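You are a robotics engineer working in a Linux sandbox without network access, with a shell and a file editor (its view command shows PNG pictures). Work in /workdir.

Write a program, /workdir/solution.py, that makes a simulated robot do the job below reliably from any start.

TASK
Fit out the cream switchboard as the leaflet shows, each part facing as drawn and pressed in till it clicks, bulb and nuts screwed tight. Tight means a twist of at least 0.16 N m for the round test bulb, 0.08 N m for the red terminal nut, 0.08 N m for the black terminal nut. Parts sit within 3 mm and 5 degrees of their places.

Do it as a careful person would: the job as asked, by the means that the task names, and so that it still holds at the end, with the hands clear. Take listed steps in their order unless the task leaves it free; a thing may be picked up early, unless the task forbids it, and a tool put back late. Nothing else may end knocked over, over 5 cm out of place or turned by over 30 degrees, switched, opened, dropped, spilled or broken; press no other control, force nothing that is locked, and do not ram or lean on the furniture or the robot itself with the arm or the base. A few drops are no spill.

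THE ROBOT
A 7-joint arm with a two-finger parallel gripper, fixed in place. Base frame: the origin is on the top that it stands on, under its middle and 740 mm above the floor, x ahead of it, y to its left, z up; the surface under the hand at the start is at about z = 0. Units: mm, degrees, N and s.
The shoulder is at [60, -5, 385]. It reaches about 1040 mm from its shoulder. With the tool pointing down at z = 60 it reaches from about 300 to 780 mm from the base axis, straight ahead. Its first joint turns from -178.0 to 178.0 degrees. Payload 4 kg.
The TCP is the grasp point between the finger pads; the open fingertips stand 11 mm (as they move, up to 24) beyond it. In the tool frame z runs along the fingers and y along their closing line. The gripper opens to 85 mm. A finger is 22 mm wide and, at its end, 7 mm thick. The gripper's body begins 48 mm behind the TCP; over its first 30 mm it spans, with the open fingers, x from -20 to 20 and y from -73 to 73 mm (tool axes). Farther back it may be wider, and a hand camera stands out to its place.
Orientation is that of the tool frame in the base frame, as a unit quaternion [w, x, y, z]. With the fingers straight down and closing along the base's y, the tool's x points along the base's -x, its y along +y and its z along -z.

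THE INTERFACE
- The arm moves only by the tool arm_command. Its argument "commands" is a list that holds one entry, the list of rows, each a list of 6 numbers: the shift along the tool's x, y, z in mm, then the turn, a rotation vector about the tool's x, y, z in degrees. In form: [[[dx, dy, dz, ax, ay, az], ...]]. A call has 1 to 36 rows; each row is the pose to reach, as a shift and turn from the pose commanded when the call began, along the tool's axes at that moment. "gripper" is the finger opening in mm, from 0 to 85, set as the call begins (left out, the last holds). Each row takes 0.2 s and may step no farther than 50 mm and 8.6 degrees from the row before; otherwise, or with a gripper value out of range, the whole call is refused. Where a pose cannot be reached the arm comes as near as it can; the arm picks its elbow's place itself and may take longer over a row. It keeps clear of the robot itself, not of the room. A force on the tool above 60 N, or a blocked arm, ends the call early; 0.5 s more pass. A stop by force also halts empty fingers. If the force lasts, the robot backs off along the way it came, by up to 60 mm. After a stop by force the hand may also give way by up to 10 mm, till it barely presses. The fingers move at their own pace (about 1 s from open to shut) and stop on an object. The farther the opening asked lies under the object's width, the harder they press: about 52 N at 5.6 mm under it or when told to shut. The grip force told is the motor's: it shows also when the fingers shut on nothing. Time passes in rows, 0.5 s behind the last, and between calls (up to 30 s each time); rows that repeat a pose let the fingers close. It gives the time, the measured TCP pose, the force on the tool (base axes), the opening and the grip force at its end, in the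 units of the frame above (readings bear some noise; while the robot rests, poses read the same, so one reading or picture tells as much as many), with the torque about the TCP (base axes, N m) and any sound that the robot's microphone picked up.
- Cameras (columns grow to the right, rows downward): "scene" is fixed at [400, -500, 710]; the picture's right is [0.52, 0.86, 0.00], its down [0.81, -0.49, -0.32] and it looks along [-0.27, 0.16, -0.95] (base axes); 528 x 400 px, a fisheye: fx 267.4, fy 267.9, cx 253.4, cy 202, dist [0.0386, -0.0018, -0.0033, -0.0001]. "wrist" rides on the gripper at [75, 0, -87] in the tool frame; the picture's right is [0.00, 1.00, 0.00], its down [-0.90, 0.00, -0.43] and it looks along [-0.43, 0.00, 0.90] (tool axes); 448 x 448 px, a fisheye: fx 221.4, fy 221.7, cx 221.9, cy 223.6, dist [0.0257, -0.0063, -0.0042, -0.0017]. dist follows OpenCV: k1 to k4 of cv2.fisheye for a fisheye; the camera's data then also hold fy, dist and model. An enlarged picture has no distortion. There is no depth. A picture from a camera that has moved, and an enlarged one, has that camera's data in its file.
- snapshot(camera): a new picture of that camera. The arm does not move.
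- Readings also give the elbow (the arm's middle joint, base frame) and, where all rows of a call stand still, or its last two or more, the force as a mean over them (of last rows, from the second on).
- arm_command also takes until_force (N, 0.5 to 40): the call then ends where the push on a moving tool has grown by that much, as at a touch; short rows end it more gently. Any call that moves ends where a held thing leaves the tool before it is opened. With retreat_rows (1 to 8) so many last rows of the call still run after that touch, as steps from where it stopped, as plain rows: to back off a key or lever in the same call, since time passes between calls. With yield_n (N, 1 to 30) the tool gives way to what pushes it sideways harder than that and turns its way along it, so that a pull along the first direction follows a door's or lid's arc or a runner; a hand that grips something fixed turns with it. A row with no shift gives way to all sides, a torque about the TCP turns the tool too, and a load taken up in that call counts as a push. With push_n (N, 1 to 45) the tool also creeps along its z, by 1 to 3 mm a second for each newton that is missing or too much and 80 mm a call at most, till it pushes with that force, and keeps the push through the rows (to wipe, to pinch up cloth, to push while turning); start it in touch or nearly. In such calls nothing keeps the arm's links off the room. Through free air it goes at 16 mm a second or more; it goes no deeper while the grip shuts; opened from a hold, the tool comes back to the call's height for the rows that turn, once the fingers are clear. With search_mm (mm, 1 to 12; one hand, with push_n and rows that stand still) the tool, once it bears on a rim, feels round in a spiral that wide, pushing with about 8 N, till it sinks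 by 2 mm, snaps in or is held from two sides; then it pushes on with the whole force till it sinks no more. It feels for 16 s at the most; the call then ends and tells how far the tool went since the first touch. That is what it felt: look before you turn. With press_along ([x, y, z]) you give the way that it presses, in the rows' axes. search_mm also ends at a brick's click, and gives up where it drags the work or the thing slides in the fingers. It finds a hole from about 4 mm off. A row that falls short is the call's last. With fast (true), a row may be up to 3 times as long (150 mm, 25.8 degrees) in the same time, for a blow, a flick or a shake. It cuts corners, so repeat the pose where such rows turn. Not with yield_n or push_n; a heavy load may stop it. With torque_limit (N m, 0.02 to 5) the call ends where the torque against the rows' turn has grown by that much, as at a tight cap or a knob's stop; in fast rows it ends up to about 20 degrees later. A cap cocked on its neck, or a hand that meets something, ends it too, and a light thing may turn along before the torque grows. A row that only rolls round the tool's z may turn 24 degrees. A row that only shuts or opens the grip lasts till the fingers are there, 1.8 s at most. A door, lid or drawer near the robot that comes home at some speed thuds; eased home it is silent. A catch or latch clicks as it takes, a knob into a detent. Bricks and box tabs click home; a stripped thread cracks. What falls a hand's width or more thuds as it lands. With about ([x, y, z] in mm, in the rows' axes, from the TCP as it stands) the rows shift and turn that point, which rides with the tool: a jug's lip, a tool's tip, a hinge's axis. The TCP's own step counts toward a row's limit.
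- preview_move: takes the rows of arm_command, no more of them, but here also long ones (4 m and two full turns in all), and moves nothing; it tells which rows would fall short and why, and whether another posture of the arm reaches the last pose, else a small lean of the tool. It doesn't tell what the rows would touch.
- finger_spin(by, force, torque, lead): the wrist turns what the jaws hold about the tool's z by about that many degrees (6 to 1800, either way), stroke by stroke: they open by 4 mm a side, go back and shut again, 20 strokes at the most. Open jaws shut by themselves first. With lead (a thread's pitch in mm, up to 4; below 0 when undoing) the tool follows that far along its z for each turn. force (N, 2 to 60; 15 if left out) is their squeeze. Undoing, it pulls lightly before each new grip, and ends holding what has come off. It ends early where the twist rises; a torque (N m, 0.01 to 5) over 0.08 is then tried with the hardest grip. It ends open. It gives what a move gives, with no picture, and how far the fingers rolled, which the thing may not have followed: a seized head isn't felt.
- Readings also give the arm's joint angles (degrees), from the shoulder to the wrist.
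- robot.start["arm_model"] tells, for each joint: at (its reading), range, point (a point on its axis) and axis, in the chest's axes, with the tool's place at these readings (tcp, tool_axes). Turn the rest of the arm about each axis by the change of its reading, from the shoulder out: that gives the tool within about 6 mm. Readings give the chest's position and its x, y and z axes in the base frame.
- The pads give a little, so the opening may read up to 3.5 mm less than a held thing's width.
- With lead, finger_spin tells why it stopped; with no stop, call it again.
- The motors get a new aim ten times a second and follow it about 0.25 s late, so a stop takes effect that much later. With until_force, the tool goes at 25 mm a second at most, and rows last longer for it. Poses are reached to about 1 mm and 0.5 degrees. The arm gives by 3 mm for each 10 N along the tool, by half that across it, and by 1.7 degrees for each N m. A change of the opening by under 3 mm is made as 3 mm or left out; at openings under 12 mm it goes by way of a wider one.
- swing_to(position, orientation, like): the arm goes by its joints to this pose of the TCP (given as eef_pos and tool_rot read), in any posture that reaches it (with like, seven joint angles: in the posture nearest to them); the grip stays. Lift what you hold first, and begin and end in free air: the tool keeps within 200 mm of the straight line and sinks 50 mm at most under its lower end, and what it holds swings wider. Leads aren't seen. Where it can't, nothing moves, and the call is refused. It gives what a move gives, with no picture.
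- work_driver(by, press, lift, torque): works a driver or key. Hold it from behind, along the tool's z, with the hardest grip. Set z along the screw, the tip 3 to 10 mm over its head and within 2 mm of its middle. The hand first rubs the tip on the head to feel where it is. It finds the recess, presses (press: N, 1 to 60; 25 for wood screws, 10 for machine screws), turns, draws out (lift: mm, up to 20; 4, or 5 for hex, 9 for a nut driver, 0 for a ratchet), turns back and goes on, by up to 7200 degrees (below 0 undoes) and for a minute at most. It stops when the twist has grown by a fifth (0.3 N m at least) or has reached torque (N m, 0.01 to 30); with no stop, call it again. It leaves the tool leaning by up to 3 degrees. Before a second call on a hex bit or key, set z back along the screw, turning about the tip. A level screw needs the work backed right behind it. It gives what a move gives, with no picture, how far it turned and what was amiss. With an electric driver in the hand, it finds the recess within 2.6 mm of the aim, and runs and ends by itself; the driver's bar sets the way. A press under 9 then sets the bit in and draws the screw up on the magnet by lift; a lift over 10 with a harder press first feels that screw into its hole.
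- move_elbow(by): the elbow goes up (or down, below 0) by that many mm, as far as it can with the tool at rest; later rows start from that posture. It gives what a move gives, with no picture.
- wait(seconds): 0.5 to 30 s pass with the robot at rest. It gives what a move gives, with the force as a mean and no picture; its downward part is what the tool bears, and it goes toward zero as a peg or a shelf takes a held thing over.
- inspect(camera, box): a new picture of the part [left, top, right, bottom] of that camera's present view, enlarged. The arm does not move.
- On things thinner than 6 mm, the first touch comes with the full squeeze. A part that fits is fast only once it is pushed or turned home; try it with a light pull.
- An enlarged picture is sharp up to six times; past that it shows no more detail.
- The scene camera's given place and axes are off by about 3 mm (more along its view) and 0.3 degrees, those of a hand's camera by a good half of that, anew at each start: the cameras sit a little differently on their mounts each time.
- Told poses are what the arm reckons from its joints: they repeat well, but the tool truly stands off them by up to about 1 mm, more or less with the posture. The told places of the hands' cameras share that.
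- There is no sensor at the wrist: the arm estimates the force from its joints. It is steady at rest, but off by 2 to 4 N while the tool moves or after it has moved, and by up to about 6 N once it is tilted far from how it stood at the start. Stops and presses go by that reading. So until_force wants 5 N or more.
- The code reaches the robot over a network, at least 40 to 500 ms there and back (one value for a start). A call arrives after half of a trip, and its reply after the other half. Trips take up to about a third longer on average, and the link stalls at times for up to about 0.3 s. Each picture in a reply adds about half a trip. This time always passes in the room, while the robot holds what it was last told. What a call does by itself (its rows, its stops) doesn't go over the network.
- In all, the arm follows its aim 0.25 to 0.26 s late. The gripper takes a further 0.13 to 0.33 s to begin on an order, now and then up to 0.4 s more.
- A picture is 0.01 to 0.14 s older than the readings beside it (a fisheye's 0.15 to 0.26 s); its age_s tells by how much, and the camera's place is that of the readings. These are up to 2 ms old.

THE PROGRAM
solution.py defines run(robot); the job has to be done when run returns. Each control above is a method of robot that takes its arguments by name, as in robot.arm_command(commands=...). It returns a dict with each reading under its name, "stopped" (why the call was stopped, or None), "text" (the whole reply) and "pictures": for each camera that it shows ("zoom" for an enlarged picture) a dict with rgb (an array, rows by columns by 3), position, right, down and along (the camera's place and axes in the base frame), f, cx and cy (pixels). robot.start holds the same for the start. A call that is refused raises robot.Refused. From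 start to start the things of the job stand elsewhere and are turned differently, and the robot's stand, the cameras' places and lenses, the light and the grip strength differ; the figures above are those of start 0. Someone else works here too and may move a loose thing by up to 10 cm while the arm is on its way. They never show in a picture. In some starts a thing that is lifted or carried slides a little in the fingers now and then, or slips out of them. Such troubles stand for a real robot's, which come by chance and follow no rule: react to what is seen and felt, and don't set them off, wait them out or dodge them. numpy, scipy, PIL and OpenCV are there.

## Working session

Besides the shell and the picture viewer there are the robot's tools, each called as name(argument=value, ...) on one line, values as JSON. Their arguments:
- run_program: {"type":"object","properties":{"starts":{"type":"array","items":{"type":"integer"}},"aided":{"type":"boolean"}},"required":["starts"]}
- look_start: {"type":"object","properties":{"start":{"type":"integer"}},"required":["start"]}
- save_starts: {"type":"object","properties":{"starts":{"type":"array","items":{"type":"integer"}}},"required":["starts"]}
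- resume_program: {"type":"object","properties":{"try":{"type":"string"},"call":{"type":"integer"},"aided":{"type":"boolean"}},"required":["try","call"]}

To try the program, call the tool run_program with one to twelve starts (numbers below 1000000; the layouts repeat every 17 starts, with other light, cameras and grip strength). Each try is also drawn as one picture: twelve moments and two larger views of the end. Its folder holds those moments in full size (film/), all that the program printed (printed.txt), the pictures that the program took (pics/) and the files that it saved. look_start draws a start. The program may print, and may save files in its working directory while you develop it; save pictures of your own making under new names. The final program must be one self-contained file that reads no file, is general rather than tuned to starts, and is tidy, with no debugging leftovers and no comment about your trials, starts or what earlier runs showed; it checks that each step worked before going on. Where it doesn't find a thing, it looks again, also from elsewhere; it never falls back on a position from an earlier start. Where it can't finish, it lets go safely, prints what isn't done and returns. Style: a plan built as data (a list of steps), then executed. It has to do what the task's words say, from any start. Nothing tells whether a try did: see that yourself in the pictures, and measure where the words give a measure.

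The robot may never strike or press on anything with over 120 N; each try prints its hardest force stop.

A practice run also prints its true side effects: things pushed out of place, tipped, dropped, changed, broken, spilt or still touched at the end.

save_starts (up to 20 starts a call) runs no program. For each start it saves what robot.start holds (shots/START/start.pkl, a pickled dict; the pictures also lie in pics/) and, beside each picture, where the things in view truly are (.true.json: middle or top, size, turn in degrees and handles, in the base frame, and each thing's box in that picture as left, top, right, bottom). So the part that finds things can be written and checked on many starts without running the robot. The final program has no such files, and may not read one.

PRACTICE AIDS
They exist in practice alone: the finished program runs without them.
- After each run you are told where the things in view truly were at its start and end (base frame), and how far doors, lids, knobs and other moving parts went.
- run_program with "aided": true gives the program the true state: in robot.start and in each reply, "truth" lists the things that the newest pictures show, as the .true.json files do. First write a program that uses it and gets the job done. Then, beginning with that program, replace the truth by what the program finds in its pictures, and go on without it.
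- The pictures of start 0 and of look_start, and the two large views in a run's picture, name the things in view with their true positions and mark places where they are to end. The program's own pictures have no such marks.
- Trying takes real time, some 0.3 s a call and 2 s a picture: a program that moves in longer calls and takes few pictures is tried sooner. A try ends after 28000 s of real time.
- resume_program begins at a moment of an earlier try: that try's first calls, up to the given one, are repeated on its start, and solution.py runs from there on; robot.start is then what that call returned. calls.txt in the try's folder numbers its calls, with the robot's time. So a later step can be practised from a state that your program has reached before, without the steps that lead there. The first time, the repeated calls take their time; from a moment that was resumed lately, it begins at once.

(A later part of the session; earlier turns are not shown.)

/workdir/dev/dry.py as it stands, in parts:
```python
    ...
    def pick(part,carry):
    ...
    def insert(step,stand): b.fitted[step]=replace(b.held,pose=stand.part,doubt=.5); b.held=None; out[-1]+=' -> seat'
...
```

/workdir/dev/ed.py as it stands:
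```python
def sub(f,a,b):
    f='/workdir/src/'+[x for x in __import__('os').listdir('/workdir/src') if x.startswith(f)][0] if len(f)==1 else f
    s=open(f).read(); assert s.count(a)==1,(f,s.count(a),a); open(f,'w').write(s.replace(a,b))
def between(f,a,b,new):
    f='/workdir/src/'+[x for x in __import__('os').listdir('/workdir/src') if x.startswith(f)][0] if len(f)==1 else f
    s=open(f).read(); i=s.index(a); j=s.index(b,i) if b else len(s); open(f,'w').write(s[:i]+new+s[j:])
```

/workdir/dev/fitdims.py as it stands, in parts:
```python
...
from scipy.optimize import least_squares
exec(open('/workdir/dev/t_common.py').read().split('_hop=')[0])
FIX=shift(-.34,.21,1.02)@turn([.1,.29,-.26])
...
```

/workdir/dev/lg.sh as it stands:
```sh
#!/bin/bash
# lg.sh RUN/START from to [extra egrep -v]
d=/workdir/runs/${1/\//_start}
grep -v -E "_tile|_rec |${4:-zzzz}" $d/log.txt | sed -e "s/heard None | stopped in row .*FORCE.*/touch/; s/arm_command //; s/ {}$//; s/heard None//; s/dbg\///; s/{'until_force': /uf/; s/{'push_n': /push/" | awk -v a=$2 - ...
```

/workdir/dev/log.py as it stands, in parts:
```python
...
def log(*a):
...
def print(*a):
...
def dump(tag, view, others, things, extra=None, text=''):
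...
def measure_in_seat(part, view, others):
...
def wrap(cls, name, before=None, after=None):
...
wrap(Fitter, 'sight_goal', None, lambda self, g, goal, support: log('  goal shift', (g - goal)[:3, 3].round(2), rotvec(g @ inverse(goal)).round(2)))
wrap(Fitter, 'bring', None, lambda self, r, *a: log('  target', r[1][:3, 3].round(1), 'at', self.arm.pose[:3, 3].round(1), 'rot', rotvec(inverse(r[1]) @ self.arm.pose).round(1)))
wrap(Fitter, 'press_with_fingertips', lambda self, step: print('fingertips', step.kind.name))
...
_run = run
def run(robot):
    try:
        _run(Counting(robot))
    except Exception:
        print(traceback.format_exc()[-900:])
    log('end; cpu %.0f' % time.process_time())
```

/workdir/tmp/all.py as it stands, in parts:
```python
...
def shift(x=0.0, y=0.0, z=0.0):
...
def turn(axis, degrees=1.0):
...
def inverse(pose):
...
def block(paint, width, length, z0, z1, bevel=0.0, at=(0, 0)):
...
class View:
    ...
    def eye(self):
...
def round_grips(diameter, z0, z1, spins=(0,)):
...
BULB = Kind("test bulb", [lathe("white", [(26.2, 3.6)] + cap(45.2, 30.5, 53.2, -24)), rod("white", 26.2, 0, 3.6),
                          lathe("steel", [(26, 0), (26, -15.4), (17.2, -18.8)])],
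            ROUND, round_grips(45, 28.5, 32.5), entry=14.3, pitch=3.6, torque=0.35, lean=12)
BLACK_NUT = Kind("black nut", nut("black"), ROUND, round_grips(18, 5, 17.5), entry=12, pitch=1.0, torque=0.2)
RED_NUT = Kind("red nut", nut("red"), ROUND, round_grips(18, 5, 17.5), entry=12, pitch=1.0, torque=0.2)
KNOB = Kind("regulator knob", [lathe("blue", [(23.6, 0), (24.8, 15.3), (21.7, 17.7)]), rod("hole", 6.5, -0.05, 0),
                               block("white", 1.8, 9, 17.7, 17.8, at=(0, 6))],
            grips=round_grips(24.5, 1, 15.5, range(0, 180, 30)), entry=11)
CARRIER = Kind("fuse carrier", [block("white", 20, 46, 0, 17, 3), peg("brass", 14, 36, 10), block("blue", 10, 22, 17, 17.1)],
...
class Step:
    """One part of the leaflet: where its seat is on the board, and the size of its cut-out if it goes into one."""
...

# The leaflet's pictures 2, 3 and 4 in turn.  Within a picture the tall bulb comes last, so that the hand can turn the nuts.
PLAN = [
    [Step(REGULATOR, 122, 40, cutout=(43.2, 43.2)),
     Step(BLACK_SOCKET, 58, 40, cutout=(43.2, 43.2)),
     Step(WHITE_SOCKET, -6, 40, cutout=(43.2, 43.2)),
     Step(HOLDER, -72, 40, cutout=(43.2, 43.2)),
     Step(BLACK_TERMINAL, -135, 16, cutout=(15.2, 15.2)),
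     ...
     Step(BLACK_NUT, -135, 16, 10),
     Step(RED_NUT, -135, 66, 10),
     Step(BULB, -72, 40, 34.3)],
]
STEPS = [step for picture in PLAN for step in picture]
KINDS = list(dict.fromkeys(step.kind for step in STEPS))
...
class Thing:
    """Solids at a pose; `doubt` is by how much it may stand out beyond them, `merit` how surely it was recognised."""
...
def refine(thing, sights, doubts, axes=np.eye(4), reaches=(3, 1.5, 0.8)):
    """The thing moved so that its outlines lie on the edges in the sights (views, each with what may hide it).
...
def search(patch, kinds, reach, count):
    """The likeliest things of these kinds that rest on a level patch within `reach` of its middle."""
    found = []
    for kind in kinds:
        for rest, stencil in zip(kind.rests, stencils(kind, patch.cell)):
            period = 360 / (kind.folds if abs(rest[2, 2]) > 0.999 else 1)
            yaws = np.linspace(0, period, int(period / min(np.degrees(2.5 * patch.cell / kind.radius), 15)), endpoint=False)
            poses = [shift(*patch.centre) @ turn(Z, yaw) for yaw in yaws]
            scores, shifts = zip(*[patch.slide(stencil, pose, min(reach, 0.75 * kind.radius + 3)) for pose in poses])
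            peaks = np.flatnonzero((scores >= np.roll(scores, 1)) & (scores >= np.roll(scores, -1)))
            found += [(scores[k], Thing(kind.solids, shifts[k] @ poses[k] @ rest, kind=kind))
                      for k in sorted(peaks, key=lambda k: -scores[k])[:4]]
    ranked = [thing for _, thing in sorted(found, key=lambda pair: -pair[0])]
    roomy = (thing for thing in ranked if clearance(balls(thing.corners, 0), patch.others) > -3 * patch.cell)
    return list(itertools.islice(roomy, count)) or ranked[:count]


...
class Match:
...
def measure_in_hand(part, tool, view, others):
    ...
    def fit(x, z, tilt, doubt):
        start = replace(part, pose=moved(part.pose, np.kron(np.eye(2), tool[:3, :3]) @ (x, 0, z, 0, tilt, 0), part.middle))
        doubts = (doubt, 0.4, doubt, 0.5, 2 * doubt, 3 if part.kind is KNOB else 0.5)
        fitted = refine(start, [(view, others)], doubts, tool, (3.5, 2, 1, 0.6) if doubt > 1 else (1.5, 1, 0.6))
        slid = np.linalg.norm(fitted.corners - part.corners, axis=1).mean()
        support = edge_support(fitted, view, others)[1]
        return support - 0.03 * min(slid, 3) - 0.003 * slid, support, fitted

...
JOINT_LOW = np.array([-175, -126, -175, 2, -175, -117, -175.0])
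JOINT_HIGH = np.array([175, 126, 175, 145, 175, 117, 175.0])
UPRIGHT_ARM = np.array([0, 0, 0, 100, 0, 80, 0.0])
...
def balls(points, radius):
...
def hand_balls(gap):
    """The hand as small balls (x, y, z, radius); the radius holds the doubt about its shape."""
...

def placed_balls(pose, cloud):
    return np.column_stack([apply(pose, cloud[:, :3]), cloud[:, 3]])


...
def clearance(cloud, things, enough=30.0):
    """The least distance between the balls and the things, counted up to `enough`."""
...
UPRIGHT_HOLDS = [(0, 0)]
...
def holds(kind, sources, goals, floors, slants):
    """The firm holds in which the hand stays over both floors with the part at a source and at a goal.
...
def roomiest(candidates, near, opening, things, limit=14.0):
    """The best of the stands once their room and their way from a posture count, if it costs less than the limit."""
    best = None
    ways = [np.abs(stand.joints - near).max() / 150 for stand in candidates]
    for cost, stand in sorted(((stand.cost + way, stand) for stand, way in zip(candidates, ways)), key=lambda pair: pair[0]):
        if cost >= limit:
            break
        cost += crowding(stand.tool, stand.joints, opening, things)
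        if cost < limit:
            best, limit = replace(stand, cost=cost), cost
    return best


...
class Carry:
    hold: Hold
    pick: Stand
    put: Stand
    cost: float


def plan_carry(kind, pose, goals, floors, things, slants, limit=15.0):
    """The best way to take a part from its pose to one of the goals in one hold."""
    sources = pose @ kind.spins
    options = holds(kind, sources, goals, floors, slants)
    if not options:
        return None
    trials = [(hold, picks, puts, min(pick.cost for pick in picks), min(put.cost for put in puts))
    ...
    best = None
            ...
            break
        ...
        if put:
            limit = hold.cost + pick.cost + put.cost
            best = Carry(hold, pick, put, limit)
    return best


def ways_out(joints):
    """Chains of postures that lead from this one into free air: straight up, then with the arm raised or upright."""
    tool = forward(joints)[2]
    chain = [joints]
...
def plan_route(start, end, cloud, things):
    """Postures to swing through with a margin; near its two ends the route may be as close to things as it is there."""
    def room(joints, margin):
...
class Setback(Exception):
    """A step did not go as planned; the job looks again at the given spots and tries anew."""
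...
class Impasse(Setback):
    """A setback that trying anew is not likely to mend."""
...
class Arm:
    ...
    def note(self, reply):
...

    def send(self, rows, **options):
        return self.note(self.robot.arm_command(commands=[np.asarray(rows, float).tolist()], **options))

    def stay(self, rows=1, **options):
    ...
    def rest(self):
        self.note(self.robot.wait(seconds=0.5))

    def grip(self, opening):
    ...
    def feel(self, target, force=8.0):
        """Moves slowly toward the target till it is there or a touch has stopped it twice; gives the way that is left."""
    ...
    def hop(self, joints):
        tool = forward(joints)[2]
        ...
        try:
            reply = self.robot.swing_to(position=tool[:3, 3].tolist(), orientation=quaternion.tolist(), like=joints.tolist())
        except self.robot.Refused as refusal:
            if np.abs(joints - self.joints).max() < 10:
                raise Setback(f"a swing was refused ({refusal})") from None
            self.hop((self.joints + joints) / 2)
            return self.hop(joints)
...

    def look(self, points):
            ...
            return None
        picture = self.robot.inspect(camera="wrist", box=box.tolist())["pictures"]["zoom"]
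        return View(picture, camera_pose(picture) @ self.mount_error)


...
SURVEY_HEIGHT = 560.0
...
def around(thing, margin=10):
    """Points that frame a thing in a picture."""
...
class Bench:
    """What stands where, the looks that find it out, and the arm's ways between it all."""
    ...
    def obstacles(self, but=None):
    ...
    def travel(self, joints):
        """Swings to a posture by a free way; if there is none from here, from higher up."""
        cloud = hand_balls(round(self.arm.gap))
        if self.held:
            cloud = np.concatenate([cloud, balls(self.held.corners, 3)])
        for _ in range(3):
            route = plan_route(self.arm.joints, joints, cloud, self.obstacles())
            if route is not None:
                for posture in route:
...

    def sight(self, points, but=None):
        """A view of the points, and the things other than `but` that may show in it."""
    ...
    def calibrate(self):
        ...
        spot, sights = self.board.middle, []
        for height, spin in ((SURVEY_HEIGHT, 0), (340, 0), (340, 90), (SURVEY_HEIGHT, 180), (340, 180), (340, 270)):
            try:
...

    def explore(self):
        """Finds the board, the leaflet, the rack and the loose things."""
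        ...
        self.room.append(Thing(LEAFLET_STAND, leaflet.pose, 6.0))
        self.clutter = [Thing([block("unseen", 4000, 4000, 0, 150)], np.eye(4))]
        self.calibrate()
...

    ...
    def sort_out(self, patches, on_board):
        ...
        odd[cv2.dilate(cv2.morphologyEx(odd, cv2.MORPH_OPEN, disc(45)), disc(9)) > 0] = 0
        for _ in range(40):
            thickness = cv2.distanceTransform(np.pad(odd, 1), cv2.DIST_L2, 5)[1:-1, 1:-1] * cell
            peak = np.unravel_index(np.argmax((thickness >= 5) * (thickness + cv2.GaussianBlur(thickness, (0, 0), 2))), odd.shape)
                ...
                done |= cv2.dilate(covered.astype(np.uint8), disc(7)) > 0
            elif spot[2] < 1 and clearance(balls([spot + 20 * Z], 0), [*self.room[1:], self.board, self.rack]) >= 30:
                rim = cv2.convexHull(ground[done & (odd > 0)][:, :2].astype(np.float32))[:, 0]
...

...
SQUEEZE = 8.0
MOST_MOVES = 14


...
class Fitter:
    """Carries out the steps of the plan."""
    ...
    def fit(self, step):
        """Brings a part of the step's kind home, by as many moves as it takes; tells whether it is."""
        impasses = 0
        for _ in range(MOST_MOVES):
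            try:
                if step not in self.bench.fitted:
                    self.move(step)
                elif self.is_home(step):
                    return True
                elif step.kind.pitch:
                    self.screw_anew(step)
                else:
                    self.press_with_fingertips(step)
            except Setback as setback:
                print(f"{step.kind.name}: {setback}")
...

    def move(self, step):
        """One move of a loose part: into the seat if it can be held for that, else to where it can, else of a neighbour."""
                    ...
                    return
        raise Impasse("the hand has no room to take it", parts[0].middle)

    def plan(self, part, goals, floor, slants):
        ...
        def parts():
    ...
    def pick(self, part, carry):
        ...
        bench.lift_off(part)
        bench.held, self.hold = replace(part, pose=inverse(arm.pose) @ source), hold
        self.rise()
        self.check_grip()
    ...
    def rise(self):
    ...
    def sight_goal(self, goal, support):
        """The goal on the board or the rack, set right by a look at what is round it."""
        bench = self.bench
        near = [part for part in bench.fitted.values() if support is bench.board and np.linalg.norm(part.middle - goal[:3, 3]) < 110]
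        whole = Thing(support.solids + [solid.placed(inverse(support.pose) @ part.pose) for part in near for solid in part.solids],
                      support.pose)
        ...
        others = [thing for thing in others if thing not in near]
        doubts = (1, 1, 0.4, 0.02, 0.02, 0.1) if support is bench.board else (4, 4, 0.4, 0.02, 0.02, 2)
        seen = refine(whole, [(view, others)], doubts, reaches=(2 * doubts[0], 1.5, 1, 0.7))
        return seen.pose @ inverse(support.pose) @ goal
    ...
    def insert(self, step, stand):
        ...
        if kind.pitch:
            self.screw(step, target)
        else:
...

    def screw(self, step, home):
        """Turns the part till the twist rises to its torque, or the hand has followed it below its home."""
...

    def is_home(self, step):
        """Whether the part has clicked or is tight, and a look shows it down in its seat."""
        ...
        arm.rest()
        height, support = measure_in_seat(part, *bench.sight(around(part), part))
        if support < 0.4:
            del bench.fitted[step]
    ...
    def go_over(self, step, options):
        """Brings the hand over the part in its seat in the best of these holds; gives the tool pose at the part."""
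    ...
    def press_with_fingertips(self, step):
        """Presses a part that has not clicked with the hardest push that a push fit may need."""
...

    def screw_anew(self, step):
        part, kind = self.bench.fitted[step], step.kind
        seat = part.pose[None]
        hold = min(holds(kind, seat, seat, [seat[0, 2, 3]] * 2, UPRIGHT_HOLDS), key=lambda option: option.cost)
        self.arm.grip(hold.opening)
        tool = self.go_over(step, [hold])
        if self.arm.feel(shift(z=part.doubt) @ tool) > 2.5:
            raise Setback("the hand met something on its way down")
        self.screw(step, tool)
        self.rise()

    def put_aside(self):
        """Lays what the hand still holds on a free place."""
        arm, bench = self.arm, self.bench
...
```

View /workdir/tmp/a.png

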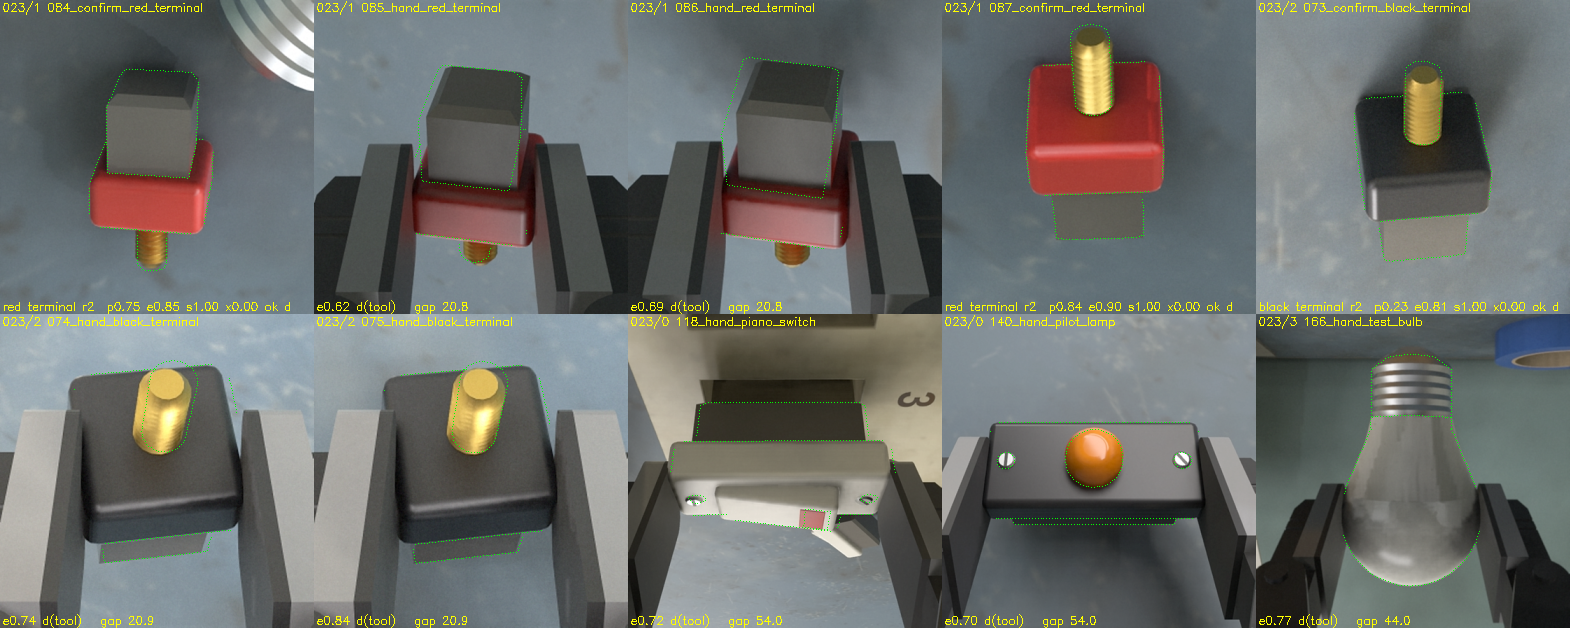

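```bash
cd /workdir/dev; cat > /tmp/e3.py <<'EOF'
import sys; sys.path.insert(0,'/workdir/dev')
from ed import *
# models
sub('b',"grips=round_grips(24.5, 1, 15.5, range(0, 180, 30)), entry=11)","grips=round_grips(23.8, 1, 15.5, range(0, 180, 36)), entry=11)")
sub('b',"entry=14.3, pitch=3.6","entry=16.5, pitch=3.6")
sub('b',"""     Step(RED_NUT, -135, 66, 10),
     Step(BULB, -72, 40, 34.3)],
]""","""     Step(RED_NUT, -135, 66, 10)],
    [Step(BULB, -72, 40, 31.8)],
]""")
sub('b',"# The leaflet's pictures 2, 3 and 4 in turn.  Within a picture the tall bulb comes last, so that the hand can turn the nuts.",
 "# The leaflet's pictures 2, 3 and 4 in turn.  The tall bulb of picture 4 comes last, so that the hand can turn the nuts.")
sub('b',"STEPS = [step for picture in PLAN for step in picture]","STEPS = [step for stage in PLAN for step in stage]")
# vision
sub('c',"""        doubts = (doubt, 0.4, doubt, 0.5, 2 * doubt, 3 if part.kind is KNOB else 0.5)
        fitted = refine(start, [(view, others)], doubts, tool, (3.5, 2, 1, 0.6) if doubt > 1 else (1.5, 1, 0.6))
""","""        doubts = (doubt, 1.5, doubt, 1, 2 * doubt, 1)
        fitted = refine(start, [(view, others)], doubts, tool, (3.5, 2, 1, 0.6) if doubt > 1 else (2, 1.5, 1, 0.6))
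""")
# planning
sub('d',"JOINT_HIGH = np.array([175, 126, 175, 145, 175, 117, 175.0])","JOINT_HIGH = np.array([112, 126, 175, 145, 175, 117, 175.0])  # The first joint keeps the arm this side of the post.")
# arm
sub('e','''    def send(self, rows, **options):
        return self.note(self.robot.arm_command(commands=[np.asarray(rows, float).tolist()], **options))
''','''    def call(self, control, **arguments):
        try:
            return getattr(self.robot, control)(**arguments)
        except self.robot.Refused as refusal:
            raise Setback(f"{control} was refused ({refusal})") from None

    def send(self, rows, **options):
        return self.note(self.call("arm_command", commands=[np.asarray(rows, float).tolist()], **options))
''')
sub('e','self.note(self.robot.wait(seconds=0.5))','self.note(self.call("wait", seconds=0.5))')
sub('e','''            reply = self.robot.swing_to(position=tool[:3, 3].tolist(), orientation=quaternion.tolist(), like=joints.tolist())
        except self.robot.Refused as refusal:
            if np.abs(joints - self.joints).max() < 10:
                raise Setback(f"a swing was refused ({refusal})") from None
''','''            reply = self.call("swing_to", position=tool[:3, 3].tolist(), orientation=quaternion.tolist(), like=joints.tolist())
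        except Setback:
            if np.abs(joints - self.joints).max() < 10:
                raise
''')
sub('e','self.robot.inspect(camera="wrist", box=box.tolist())','self.call("inspect", camera="wrist", box=box.tolist())')
# bench
sub('f',"""            elif spot[2] < 1 and clearance(balls([spot + 20 * Z], 0), [*self.room[1:], self.board, self.rack]) >= 30:""",
"""            elif thickness[peak] > 8 and spot[2] < 1 and clearance(balls([spot + 20 * Z], 0), fixtures) >= 30:""")
sub('f',"""        for _ in range(40):
            thickness""","""        fixtures = [*self.room[1:], self.board, self.rack]
        for _ in range(40):
            thickness""")
sub('f',"""        cloud = hand_balls(round(self.arm.gap))
        if self.held:
            cloud = np.concatenate([cloud, balls(self.held.corners, 3)])
        for _ in range(3):
            route = plan_route(self.arm.joints, joints, cloud, self.obstacles())
""","""        for _ in range(3):
            route = plan_route(self.arm.joints, joints, load_balls(self.arm.gap, self.held), self.obstacles())
""")
sub('d','''def placed_balls(pose, cloud):''','''def load_balls(gap, held):
    """The hand with what it holds, if anything."""
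    return np.concatenate([hand_balls(round(gap))] + ([balls(held.corners, 3)] if held else []))


def placed_balls(pose, cloud):''')
sub('d','''            limit = hold.cost + pick.cost + put.cost
            best = Carry(hold, pick, put, limit)
    return best
''','''            limit = hold.cost + pick.cost + put.cost
            found.append(Carry(hold, pick, put))
    for carry in found[:-3:-1]:
        cloud = load_balls(carry.hold.width, Thing(kind.solids, inverse(carry.hold.tool), kind=kind))
        if plan_route(carry.pick.joints, carry.put.joints, cloud, things) is not None:
            return carry
    return None
''')
sub('d','''    best = None
    for hold, picks, puts, least_pick''','''    found = []
    for hold, picks, puts, least_pick''')
sub('d','''    put: Stand
    cost: float
''','''    put: Stand
''')
sub('f',"((SURVEY_HEIGHT, 0), (340, 0), (340, 90), (SURVEY_HEIGHT, 180), (340, 180), (340, 270)):",
 "((SURVEY_HEIGHT, 0), (340, 0), (230, 0), (230, 90), (340, 90), (SURVEY_HEIGHT, 180), (340, 180), (340, 270)):")
sub('f',"""        self.clutter = [Thing([block("unseen", 4000, 4000, 0, 150)], np.eye(4))]""","""        self.clutter = [Thing([block("unseen", 4000, 4000, 0, 80)], np.eye(4))]""")
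# job
sub('g','''        impasses = 0
        for _ in range(MOST_MOVES):
            try:
                if step not in self.bench.fitted:
                    self.move(step)
                elif self.is_home(step):
                    return True
                elif step.kind.pitch:
                    self.screw_anew(step)
                else:
                    self.press_with_fingertips(step)
''','''        impasses = mendings = 0
        for _ in range(MOST_MOVES):
            try:
                if step not in self.bench.fitted:
                    self.move(step)
                elif self.is_home(step):
                    return True
                elif mendings == MOST_MENDINGS:
                    break
                else:
                    mendings += 1
                    (self.screw_anew if step.kind.pitch else self.press_with_fingertips)(step)
''')
sub('g',"MOST_MOVES = 14\n","MOST_MOVES = 16\nMOST_MENDINGS = 3\n")
sub('g','''        raise Impasse("the hand has no room to take it", parts[0].middle)
''','''        doubtful = [thing for thing in self.bench.clutter if np.linalg.norm(thing.middle - parts[0].middle) < 60]
        if not doubtful:
            raise Impasse("the hand has no room to take it", parts[0].middle)
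        self.bench.clutter = [thing for thing in self.bench.clutter if thing not in doubtful]
''')
sub('g','''        bench.held, self.hold = replace(part, pose=inverse(arm.pose) @ source), hold
''','''        gripped = inverse(arm.pose) @ tool
        bench.held, self.hold = replace(part, pose=shift(y=-gripped[1, 3]) @ gripped @ inverse(hold.tool)), hold
''')
sub('g','''        near = [part for part in bench.fitted.values() if support is bench.board and np.linalg.norm(part.middle - goal[:3, 3]) < 110]
''','''        near = [part for part in bench.fitted.values() if support is bench.board and 1 < np.linalg.norm((part.pose - goal)[:, 3]) < 110]
''')
sub('g',"doubts = (1, 1, 0.4, 0.02, 0.02, 0.1) if support","doubts = (1.5, 1.5, 0.7, 0.02, 0.02, 0.1) if support")
sub('g',"reaches=(2 * doubts[0], 1.5, 1, 0.7))","reaches=(1.7 * doubts[0], 1.5, 1, 0.7))")
sub('g','''        height, support = measure_in_seat(part, *bench.sight(around(part), part))
''','''        home = replace(part, pose=self.sight_goal(part.pose, bench.board))
        height, support = measure_in_seat(home, *bench.sight(around(part), part))
''')
between('g','    def screw(self, step, home):','    def is_home','''    def screw(self, step, home, torque):
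        """Turns the part till it stands fast against the torque, or the hand has followed the thread below its home."""
        arm = self.arm
        for _ in range(9):
            stopped = arm.note(arm.call("finger_spin", by=720, lead=step.kind.pitch, torque=torque))
            tight = "rose to the torque" in (stopped or "")
            if tight and arm.reply["fingers rolled"] < 30:
                self.fast.add(step)
            if step in self.fast or (stopped and not tight) or arm.pose[2, 3] < home[2, 3] - 3.5:
                return

''')
sub('g',"self.screw(step, target)","self.screw(step, target, kind.torque)")
between('g','    def screw_anew(self, step):','    def put_aside','''    def screw_anew(self, step):
        """Takes a new hold of a part on its thread, and asks for less twist in case the pads slipped."""
        part, kind = self.bench.fitted[step], step.kind
        seat = part.pose[None]
        options = holds(kind, seat, seat, [seat[0, 2, 3]] * 2, UPRIGHT_HOLDS)
        self.arm.grip(options[0].opening)
        tool = self.go_over(step, options)
        if self.arm.feel(shift(z=part.doubt) @ tool) > 2.5:
            raise Setback("the hand met something on its way down")
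        self.screw(step, tool, 0.7 * kind.torque)
        self.rise()

''')
between('g','def run(robot):',None,'''def run(robot):
    fitter, done = Fitter(robot), []
    try:
        fitter.bench.explore()
        for stage in PLAN:
            for step in stage + stage:
                beneath = [other for other in STEPS if (other.x, other.y) == (step.x, step.y) and other.z < step.z]
                if step not in done and all(other in done for other in beneath) and fitter.fit(step):
                    done.append(step)
        fitter.rise()
    except Setback as setback:
        print(f"Stopped: {setback}")
    undone = [step.kind.name for step in STEPS if step not in done]
    print("Not done: " + ", ".join(undone) if undone else "The switchboard is fitted out.")
''')
sub('/workdir/dev/log.py',"wrap(Fitter, 'bring', None","""_sight = Bench.sight
def _dumped_sight(self, points, but=None):
    v, o = _sight(self, points, but)
    if but is self.board and but is not None: dump('board', v, o, [self.board])
    return v, o
Bench.sight = _dumped_sight
wrap(Fitter, 'bring', None""")
EOF
python3 /tmp/e3.py; export OMP_NUM_THREADS=1 OPENBLAS_NUM_THREADS=1; sed -i 's/zzzz/zzzz/; s/"_tile|_rec |/"_tile|_rec |_board |/' lg.sh; (timeout 500 python3 dry.py 023/0 | cut -c1-150 | grep -E "FAIL|nNone|moves|night|knob|red term" &  timeout 500 python3 inh.py 023/1:85,86,145,146 023/0:154,155,118,140 023/2:74,176,177 022/1:261,248; wait)
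```

```text
085_hand_red_terminal        e0.90 [-0.8  0.4  2.3] | [ 0. -0.  4.] -> [ 0.5 -0.4  3.7] e0.88 | [ 0. -2.  2.] -> [ 0.8 -1.3  2. ] e0.90
086_hand_red_terminal        e0.88 [-0.6 -0.1 -0.7] | [ 4.  3. -4.] -> [-0.6  0.2 -7.1] e0.88 | [-4. -2.  0.] -> [-0.1  0.1  0. ] e0.88
145_hand_regulator_knob      e0.96 [-1.4  0.9  0.4] | [-7. -1. -7.] -> [-0.2  0.3 -0.1] e0.96 | [-2. -2. -2.] -> [-0.   0.1 -0.1] e0.96
146_hand_regulator_knob      e0.95 [-0.2 -0.  -5. ] | [ 1.  3. -1.] -> [-0.1  0.1 -0.1] e0.95 | [ 4. -2.  2.] -> [ 0.1 -0.1 -0.1] e0.95
154_hand_regulator_knob      e0.97 [ 0.3  0.2 -0.1] | [ 3.  0. -4.] -> [-0.   0.1 -0. ] e0.97 | [-3. -1.  1.] -> [-0.1  0.1  0.1] e0.97
155_hand_regulator_knob      e0.96 [0.6 0.2 4.5] | [-3. -1. -1.] -> [-0.   0.   0.1] e0.95 | [2. 1. 2.] -> [ 0.  -0.   0.2] e0.95
118_hand_piano_switch        e0.87 [0.1 0.  0.1] | [-2. -0.  5.] -> [-0.1  0.1  0.1] e0.88 | [ 4. -4.  9.] -> [ 0.2 -0.2  0.3] e0.87
140_hand_pilot_lamp          e0.70 [-0.   0.   0.2] | [4. 2. 2.] -> [ 0.1 -0.2  0.3] e0.70 | [-1.  4. 12.] -> [-1.4  1.9  7.1] e0.68
074_hand_black_terminal      e0.91 [-0.5  0.7 -0.5] | [5. 4. 2.] -> [ 0.1 -0.1  0.1] e0.90 | [-4. -0.  4.] -> [ 0.  -0.1  0.1] e0.91
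176_hand_black_nut           e0.95 [ 0.1  0.1 -0. ] | [-4.  1.  3.] -> [-1.2  1.7  2.2] e0.93 | [ 2. -4. -4.] -> [ 2.3 -3.4 -4. ] e0.93
177_hand_black_nut           e0.96 [-0.9  1.7 -1.5] | [-1. -4. 10.] -> [ 0.2 -0.2  1.2] e0.96 | [-1.  1. -2.] -> [-0.3  0.4 -0.6] e0.96
261_hand_piano_switch        e0.88 [-0.1 -0.1 -0. ] | [5. 4. 4.] -> [-0.1  0.7  6.6] e0.89 | [-7.  0.  4.] -> [-0.1  0.8  6.7] e0.89
248_hand_piano_switch        e0.98 [ 0.  -0.1 -0.2] | [ 3. -2. 11.] -> [ 0.7 -0.7  0.8] e0.97 | [-4. -2.  6.] -> [ 0.7 -0.8 -0.1] e0.98
   red terminal at [421. 619.]: w20 hold 2.5 pick 2.6 (30) put 2.1 (60) to n1 127° 0.2s | carry n2 156° 0.4s -> [  0. 410.] r0 (8s)
   red terminal at [  0. 410.]: w20 hold 1.9 pick 0.7 (0) put 1.4 (0) to n2 100° 0.2s | carry n2 60° 0.2s -> seat (1s)
   regulator knob at [ 415. -117.]: w24 hold 2.7 pick 1.1 (12) put 1.2 (12) to n2 80° 0.2s | carry n1 80° 0.2s -> seat (2s)
   night lamp at [235. 341.]: w44 hold 1.4 pick 1.0 (18) put 0.5 (18) to n2 34° 0.1s | carry n1 14° 0.1s -> [125. 419.] r2 (2s)
   night lamp at [130. 410.]: w44 hold 1.4 pick 1.4 (24) put 2.7 (66) to n2 129° 0.3s | carry n4 126° 0.8s -> [440. -80.] r0 (4s)
   night lamp at [440. -80.]: w44 hold 1.6 pick 0.7 (12) put 1.5 (12) to n3 232° 1.7s | carry n2 90° 0.3s -> seat (3s)Traceback (most recent call last):
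  File "/workdir/dev/dry.py", line 39, in <module>
    f=state(sys.argv[1],sys.argv[2] if len(sys.argv)>2 else 'explored'); refresh(f.bench); dry(f)
                                                                                           ~~~^^^
  File "/workdir/dev/dry.py", line 29, in dry
    try: f.move(step)
         ~~~~~~^^^^^^
  File "/workdir/tmp/all.py", line 1480, in move
    self.bench.find_rack()
    ~~~~~~~~~~~~~~~~~~~~^^
  File "/workdir/tmp/all.py", line 1327, in find_rack
    self.rack = self.locate(RACK, spots, 130, self.rack)
                ~~~~~~~~~~~^^^^^^^^^^^^^^^^^^^^^^^^^^^^^
  File "/workdir/tmp/all.py", line 1277, in locate
    self.look_down(spot, SURVEY_HEIGHT)
    ~~~~~~~~~~~~~~^^^^^^^^^^^^^^^^^^^^^
  File "/workdir/tmp/all.py", line 1263, in look_down
    tools.append(frame(np.cross(across, along), across, along, eye) @ turn(Y, 5) @ shift(*-self.arm.mount[:3, 3]))
                                                                                           ^^^^^^^^^^^^^^
AttributeError: 'FakeArm' object has no attribute 'mount'
```

```bash
cd /workdir && ls && ls dev src && wc -l src/*.py && cat dev/mk.sh && cat dev/log.py
```

```text
dev
pics
runs
shots
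solution.py
src
start0
tmp
dev:
board0.pkl
bundle.py
chk.py
common.py
crop.py
dbg.py
dry.py
e1.py
e2.py
e3.py
e4.py
e5.py
e6.py
e7.py
e8.py
ed.py
env.py
f1.py
fit2.py
fitboard.py
fitdims.py
fitparts.py
hand.py
inh.py
k.py
leaf.py
lg.sh
lib0.py
loc.py
log.py
mk.sh
mont.py
mosaic.py
odd.py
oddmap.py
orth.py
ov.py
r1.py
rec.py
rerec.py
stats.py
stats2.py
sv.py
t1.py
t2.py
t3.py
t4.py
t5.py
t_common.py
tri.py
truthworld.py
walls.py
x_explore.py
x_knob.py

src:
a_geom.py
b_models.py
c_vision.py
d_plan.py
e_arm.py
f_bench.py
g_job.py
  161 src/a_geom.py
  245 src/b_models.py
  340 src/c_vision.py
  304 src/d_plan.py
  126 src/e_arm.py
  243 src/f_bench.py
  359 src/g_job.py
 1778 total
#!/bin/bash
cd /workdir; cat src/*.py "$@" > solution.py; python3 -c "import ast;ast.parse(open('solution.py').read())"


# ---- dev logging ----
import pickle, os, sys, time, traceback
_print = print
np.set_printoptions(suppress=True)
_S = dict(n=0, arm=None, fit=None, calls=0)
_LOG = open('log.txt', 'w', buffering=1)
os.makedirs('dbg', exist_ok=True)
def log(*a):
    t = _S['arm'].reply['t'] if _S['arm'] else 0
    _print('%6.0f #%d' % (t, _S['calls']), *a, file=_LOG)
def print(*a):
    log('!!', *a); _print('#%d' % _S['calls'], *a)
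_ALL = {k.name: k for k in KINDS + [BOARD, RACK, LEAFLET]}
def pack(t):
    return (t.kind.name if t.kind else [(s.paint, s.points, s.bevel) for s in t.solids], t.pose, t.doubt, t.merit)
def unpack(p):
    k = _ALL[p[0]] if isinstance(p[0], str) else None
    return Thing(k.solids if k else [Solid(*s) for s in p[0]], p[1], p[2], k, p[3])
def dump(tag, view, others, things, extra=None, text=''):
    _S['n'] += 1; name = 'dbg/%03d_%s' % (_S['n'], tag.replace(' ', '_'))
    pickle.dump(dict(rgb=view.rgb.astype(np.uint8), f=view.f, cx=view.centre[0], cy=view.centre[1], pose=view.pose, others=[pack(t) for t in others],
                     things=[pack(t) for t in things], extra=extra, text=text), open(name + '.pkl', 'wb'))
    log(name, text)
def rest_of(t):
    return int(np.argmax([(apply(t.kind.spins, r[2, :3]) @ t.pose[2, :3]).max() for r in t.kind.rests]))
def mtext(m): return '%s r%d %s p%.2f e%.2f s%.2f x%.2f %s' % (m.thing.kind.name, rest_of(m.thing), m.thing.middle.round(1), m.paint, m.edges, m.shown, m.spill, 'ok' if m.good else 'BAD')
def diff(a, b, axes=np.eye(4)):
    d = min((b @ s for s in a.kind.spins), key=lambda p: np.linalg.norm(rotvec(inverse(p) @ a.pose)))
    R = axes[:3, :3]
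    return '%s %s' % (((apply(a.pose, a.kind.middle) - apply(d, a.kind.middle)) @ R).round(1), (rotvec(a.pose @ inverse(d)) @ R).round(1))
_recognise, _confirm, _mih, _mis, _plan_carry = recognise, confirm, measure_in_hand, measure_in_seat, plan_carry
def recognise(view, others, spot, kinds):
    m = _recognise(view, others, spot, kinds); dump('rec', view, others, [m.thing], spot, mtext(m)); return m
def confirm(part, view, others, doubts):
    m = _confirm(part, view, others, doubts); dump('confirm ' + part.kind.name, view, others, [part, m.thing], doubts, mtext(m) + ' d ' + diff(m.thing, part.pose)); return m
def measure_in_hand(part, tool, view, others):
    p, s = _mih(part, tool, view, others); dump('hand ' + part.kind.name, view, others, [part, p], tool, 'e%.2f d(tool) %s gap %.1f' % (s, diff(p, part.pose, tool), _S['arm'].gap)); return p, s
def measure_in_seat(part, view, others):
    h, s = _mis(part, view, others); dump('seat ' + part.kind.name, view, others, [part, replace(part, pose=shift(z=h) @ part.pose)], None, 'e%.2f h %.1f' % (s, h)); return h, s
def plan_carry(kind, pose, goals, *a, **k):
    t0 = time.process_time(); c = _plan_carry(kind, pose, goals, *a, **k); tl = lambda T: round(angle(T[:3, 2], -Z))
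    log('plan', kind.name, len(goals), 'none' if not c else 'w%.0f hold %.1f pick %.1f (%d) put %.1f (%d) at %s' % (c.hold.width, c.hold.cost, c.pick.cost, tl(c.pick.tool), c.put.cost, tl(c.put.tool), c.put.part[:3, 3].round()), '%.1fs' % (time.process_time() - t0))
    return c
def wrap(cls, name, before=None, after=None):
    f = getattr(cls, name)
    def g(self, *a, **k):
        if before: before(self, *a, **k)
        r = f(self, *a, **k)
        if after: after(self, r, *a, **k)
        return r
    setattr(cls, name, g)
class Counting:
    def __init__(self, robot): self._r = robot
    def __getattr__(self, name):
        f = getattr(self._r, name)
        if name in ('start', 'Refused'): return f
        def g(**k):
            _S['calls'] += 1
            r = f(**k)
            if r.get('stopped') or r.get('heard') or name == 'finger_spin' or 'push_n' in k:
                log('  ', name, {a: b for a, b in k.items() if a in ('push_n', 'search_mm', 'until_force', 'by')}, r['eef_pos'], 'F', r['wrist_force'], 'gap', r['finger_gap'], 'heard', r.get('heard'), '|', (r.get('stopped') or '').replace('the force on the tool changed by as much as was asked; the commanded pose now lies on the row', 'FORCE')[:170],
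                    {a: b for a, b in r.items() if a not in _KEYS and not a.startswith('stopped')})
            return r
        return g
_KEYS = ('heard', 'text', 't', 'eef_pos', 'tool_rot', 'wrist_force', 'torque', 'finger_gap', 'finger_force', 'joint angles', 'elbow', 'pictures', 'truth', 'chest position', 'chest axes', 'mean force', "joints allow a turn about the tool's z of")
def save_state(f, tag):
    b = f.bench
    pickle.dump(dict(calls=_S['calls'], room=[pack(t) for t in b.room], board=pack(b.board), rack=b.rack and pack(b.rack), fitted={STEPS.index(s): pack(t) for s, t in b.fitted.items()},
                     loose=[pack(t) for t in b.loose], clutter=[pack(t) for t in b.clutter], bare=b.bare, fast=[STEPS.index(s) for s in f.fast], mount_error=f.arm.mount_error, joints=f.arm.joints), open('dbg/state_%s.pkl' % tag, 'wb'))
def load_state(f, path):
    d = pickle.load(open(path, 'rb')); b = f.bench
    b.room, b.loose, b.clutter = ([unpack(p) for p in d[k]] for k in ('room', 'loose', 'clutter'))
    b.board, b.rack, b.bare = unpack(d['board']), unpack(d['rack']), d['bare']
    b.fitted = {STEPS[k]: unpack(p) for k, p in d['fitted'].items()}; f.fast = {STEPS[k] for k in d['fast']}; f.arm.mount_error = d['mount_error']; _S['calls'] += d['calls']
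def _begin(self, robot): _S['fit'] = self
wrap(Fitter, '__init__', _begin)
wrap(Arm, '__init__', None, lambda self, r, robot: _S.update(arm=self))
wrap(Fitter, 'fit', lambda self, step: (log('=====', STEPS.index(step), step.kind.name), save_state(self, '%02d' % STEPS.index(step))))
wrap(Bench, 'locate', None, lambda self, t, kind, *a: log('located', kind.name, t.pose[:3, 3].round(1), round(heading(t.pose), 1), 'merit %.2f' % t.merit))
wrap(Bench, 'calibrate', None, lambda self, r: log('calibrated', self.board.pose[:3, 3].round(2), round(heading(self.board.pose), 2), self.arm.mount_error[:3, 3].round(2), rotvec(self.arm.mount_error).round(2)))
wrap(Bench, 'survey', lambda self, spot, **k: log('survey', spot.round()))
wrap(Bench, 'sort_out', lambda self, patches, *a: [dump('tile', p.view, p.others, []) for p in patches])
wrap(Bench, 'explore', None, lambda self, r: (log('explored', sorted((t.kind.name, rest_of(t), round(float(t.merit), 2)) for t in self.loose), 'clutter', [t.middle.round().tolist() for t in self.clutter]), save_state(_S['fit'], 'explored'),
     (lambda have, want: have != want and print('census: missing', [n for n in set(want) for _ in range(want.count(n) - have.count(n))], 'extra', [n for n in set(have) for _ in range(have.count(n) - want.count(n))]))(sorted(t.kind.name for t in self.loose), sorted(s.kind.name for s in STEPS))))
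wrap(Bench, 'travel', None, lambda self, r, j: log('  travel to', self.arm.pose[:3, 3].round(), self.arm.joints.round()))
wrap(Fitter, 'sight_goal', None, lambda self, g, goal, support: log('  goal shift', (g - goal)[:3, 3].round(2), rotvec(g @ inverse(goal)).round(2)))
_sight = Bench.sight
def _dumped_sight(self, points, but=None):
    v, o = _sight(self, points, but)
    if but is self.board and but is not None: dump('board', v, o, [self.board])
    return v, o
Bench.sight = _dumped_sight
wrap(Fitter, 'bring', None, lambda self, r, *a: log('  target', r[1][:3, 3].round(1), 'at', self.arm.pose[:3, 3].round(1), 'rot', rotvec(inverse(r[1]) @ self.arm.pose).round(1)))
wrap(Fitter, 'press_with_fingertips', lambda self, step: print('fingertips', step.kind.name))
wrap(Fitter, 'screw_anew', lambda self, step: print('screw anew', step.kind.name))
_run = run
def run(robot):
    try:
        _run(Counting(robot))
    except Exception:
        print(traceback.format_exc()[-900:])
    log('end; cpu %.0f' % time.process_time())
```

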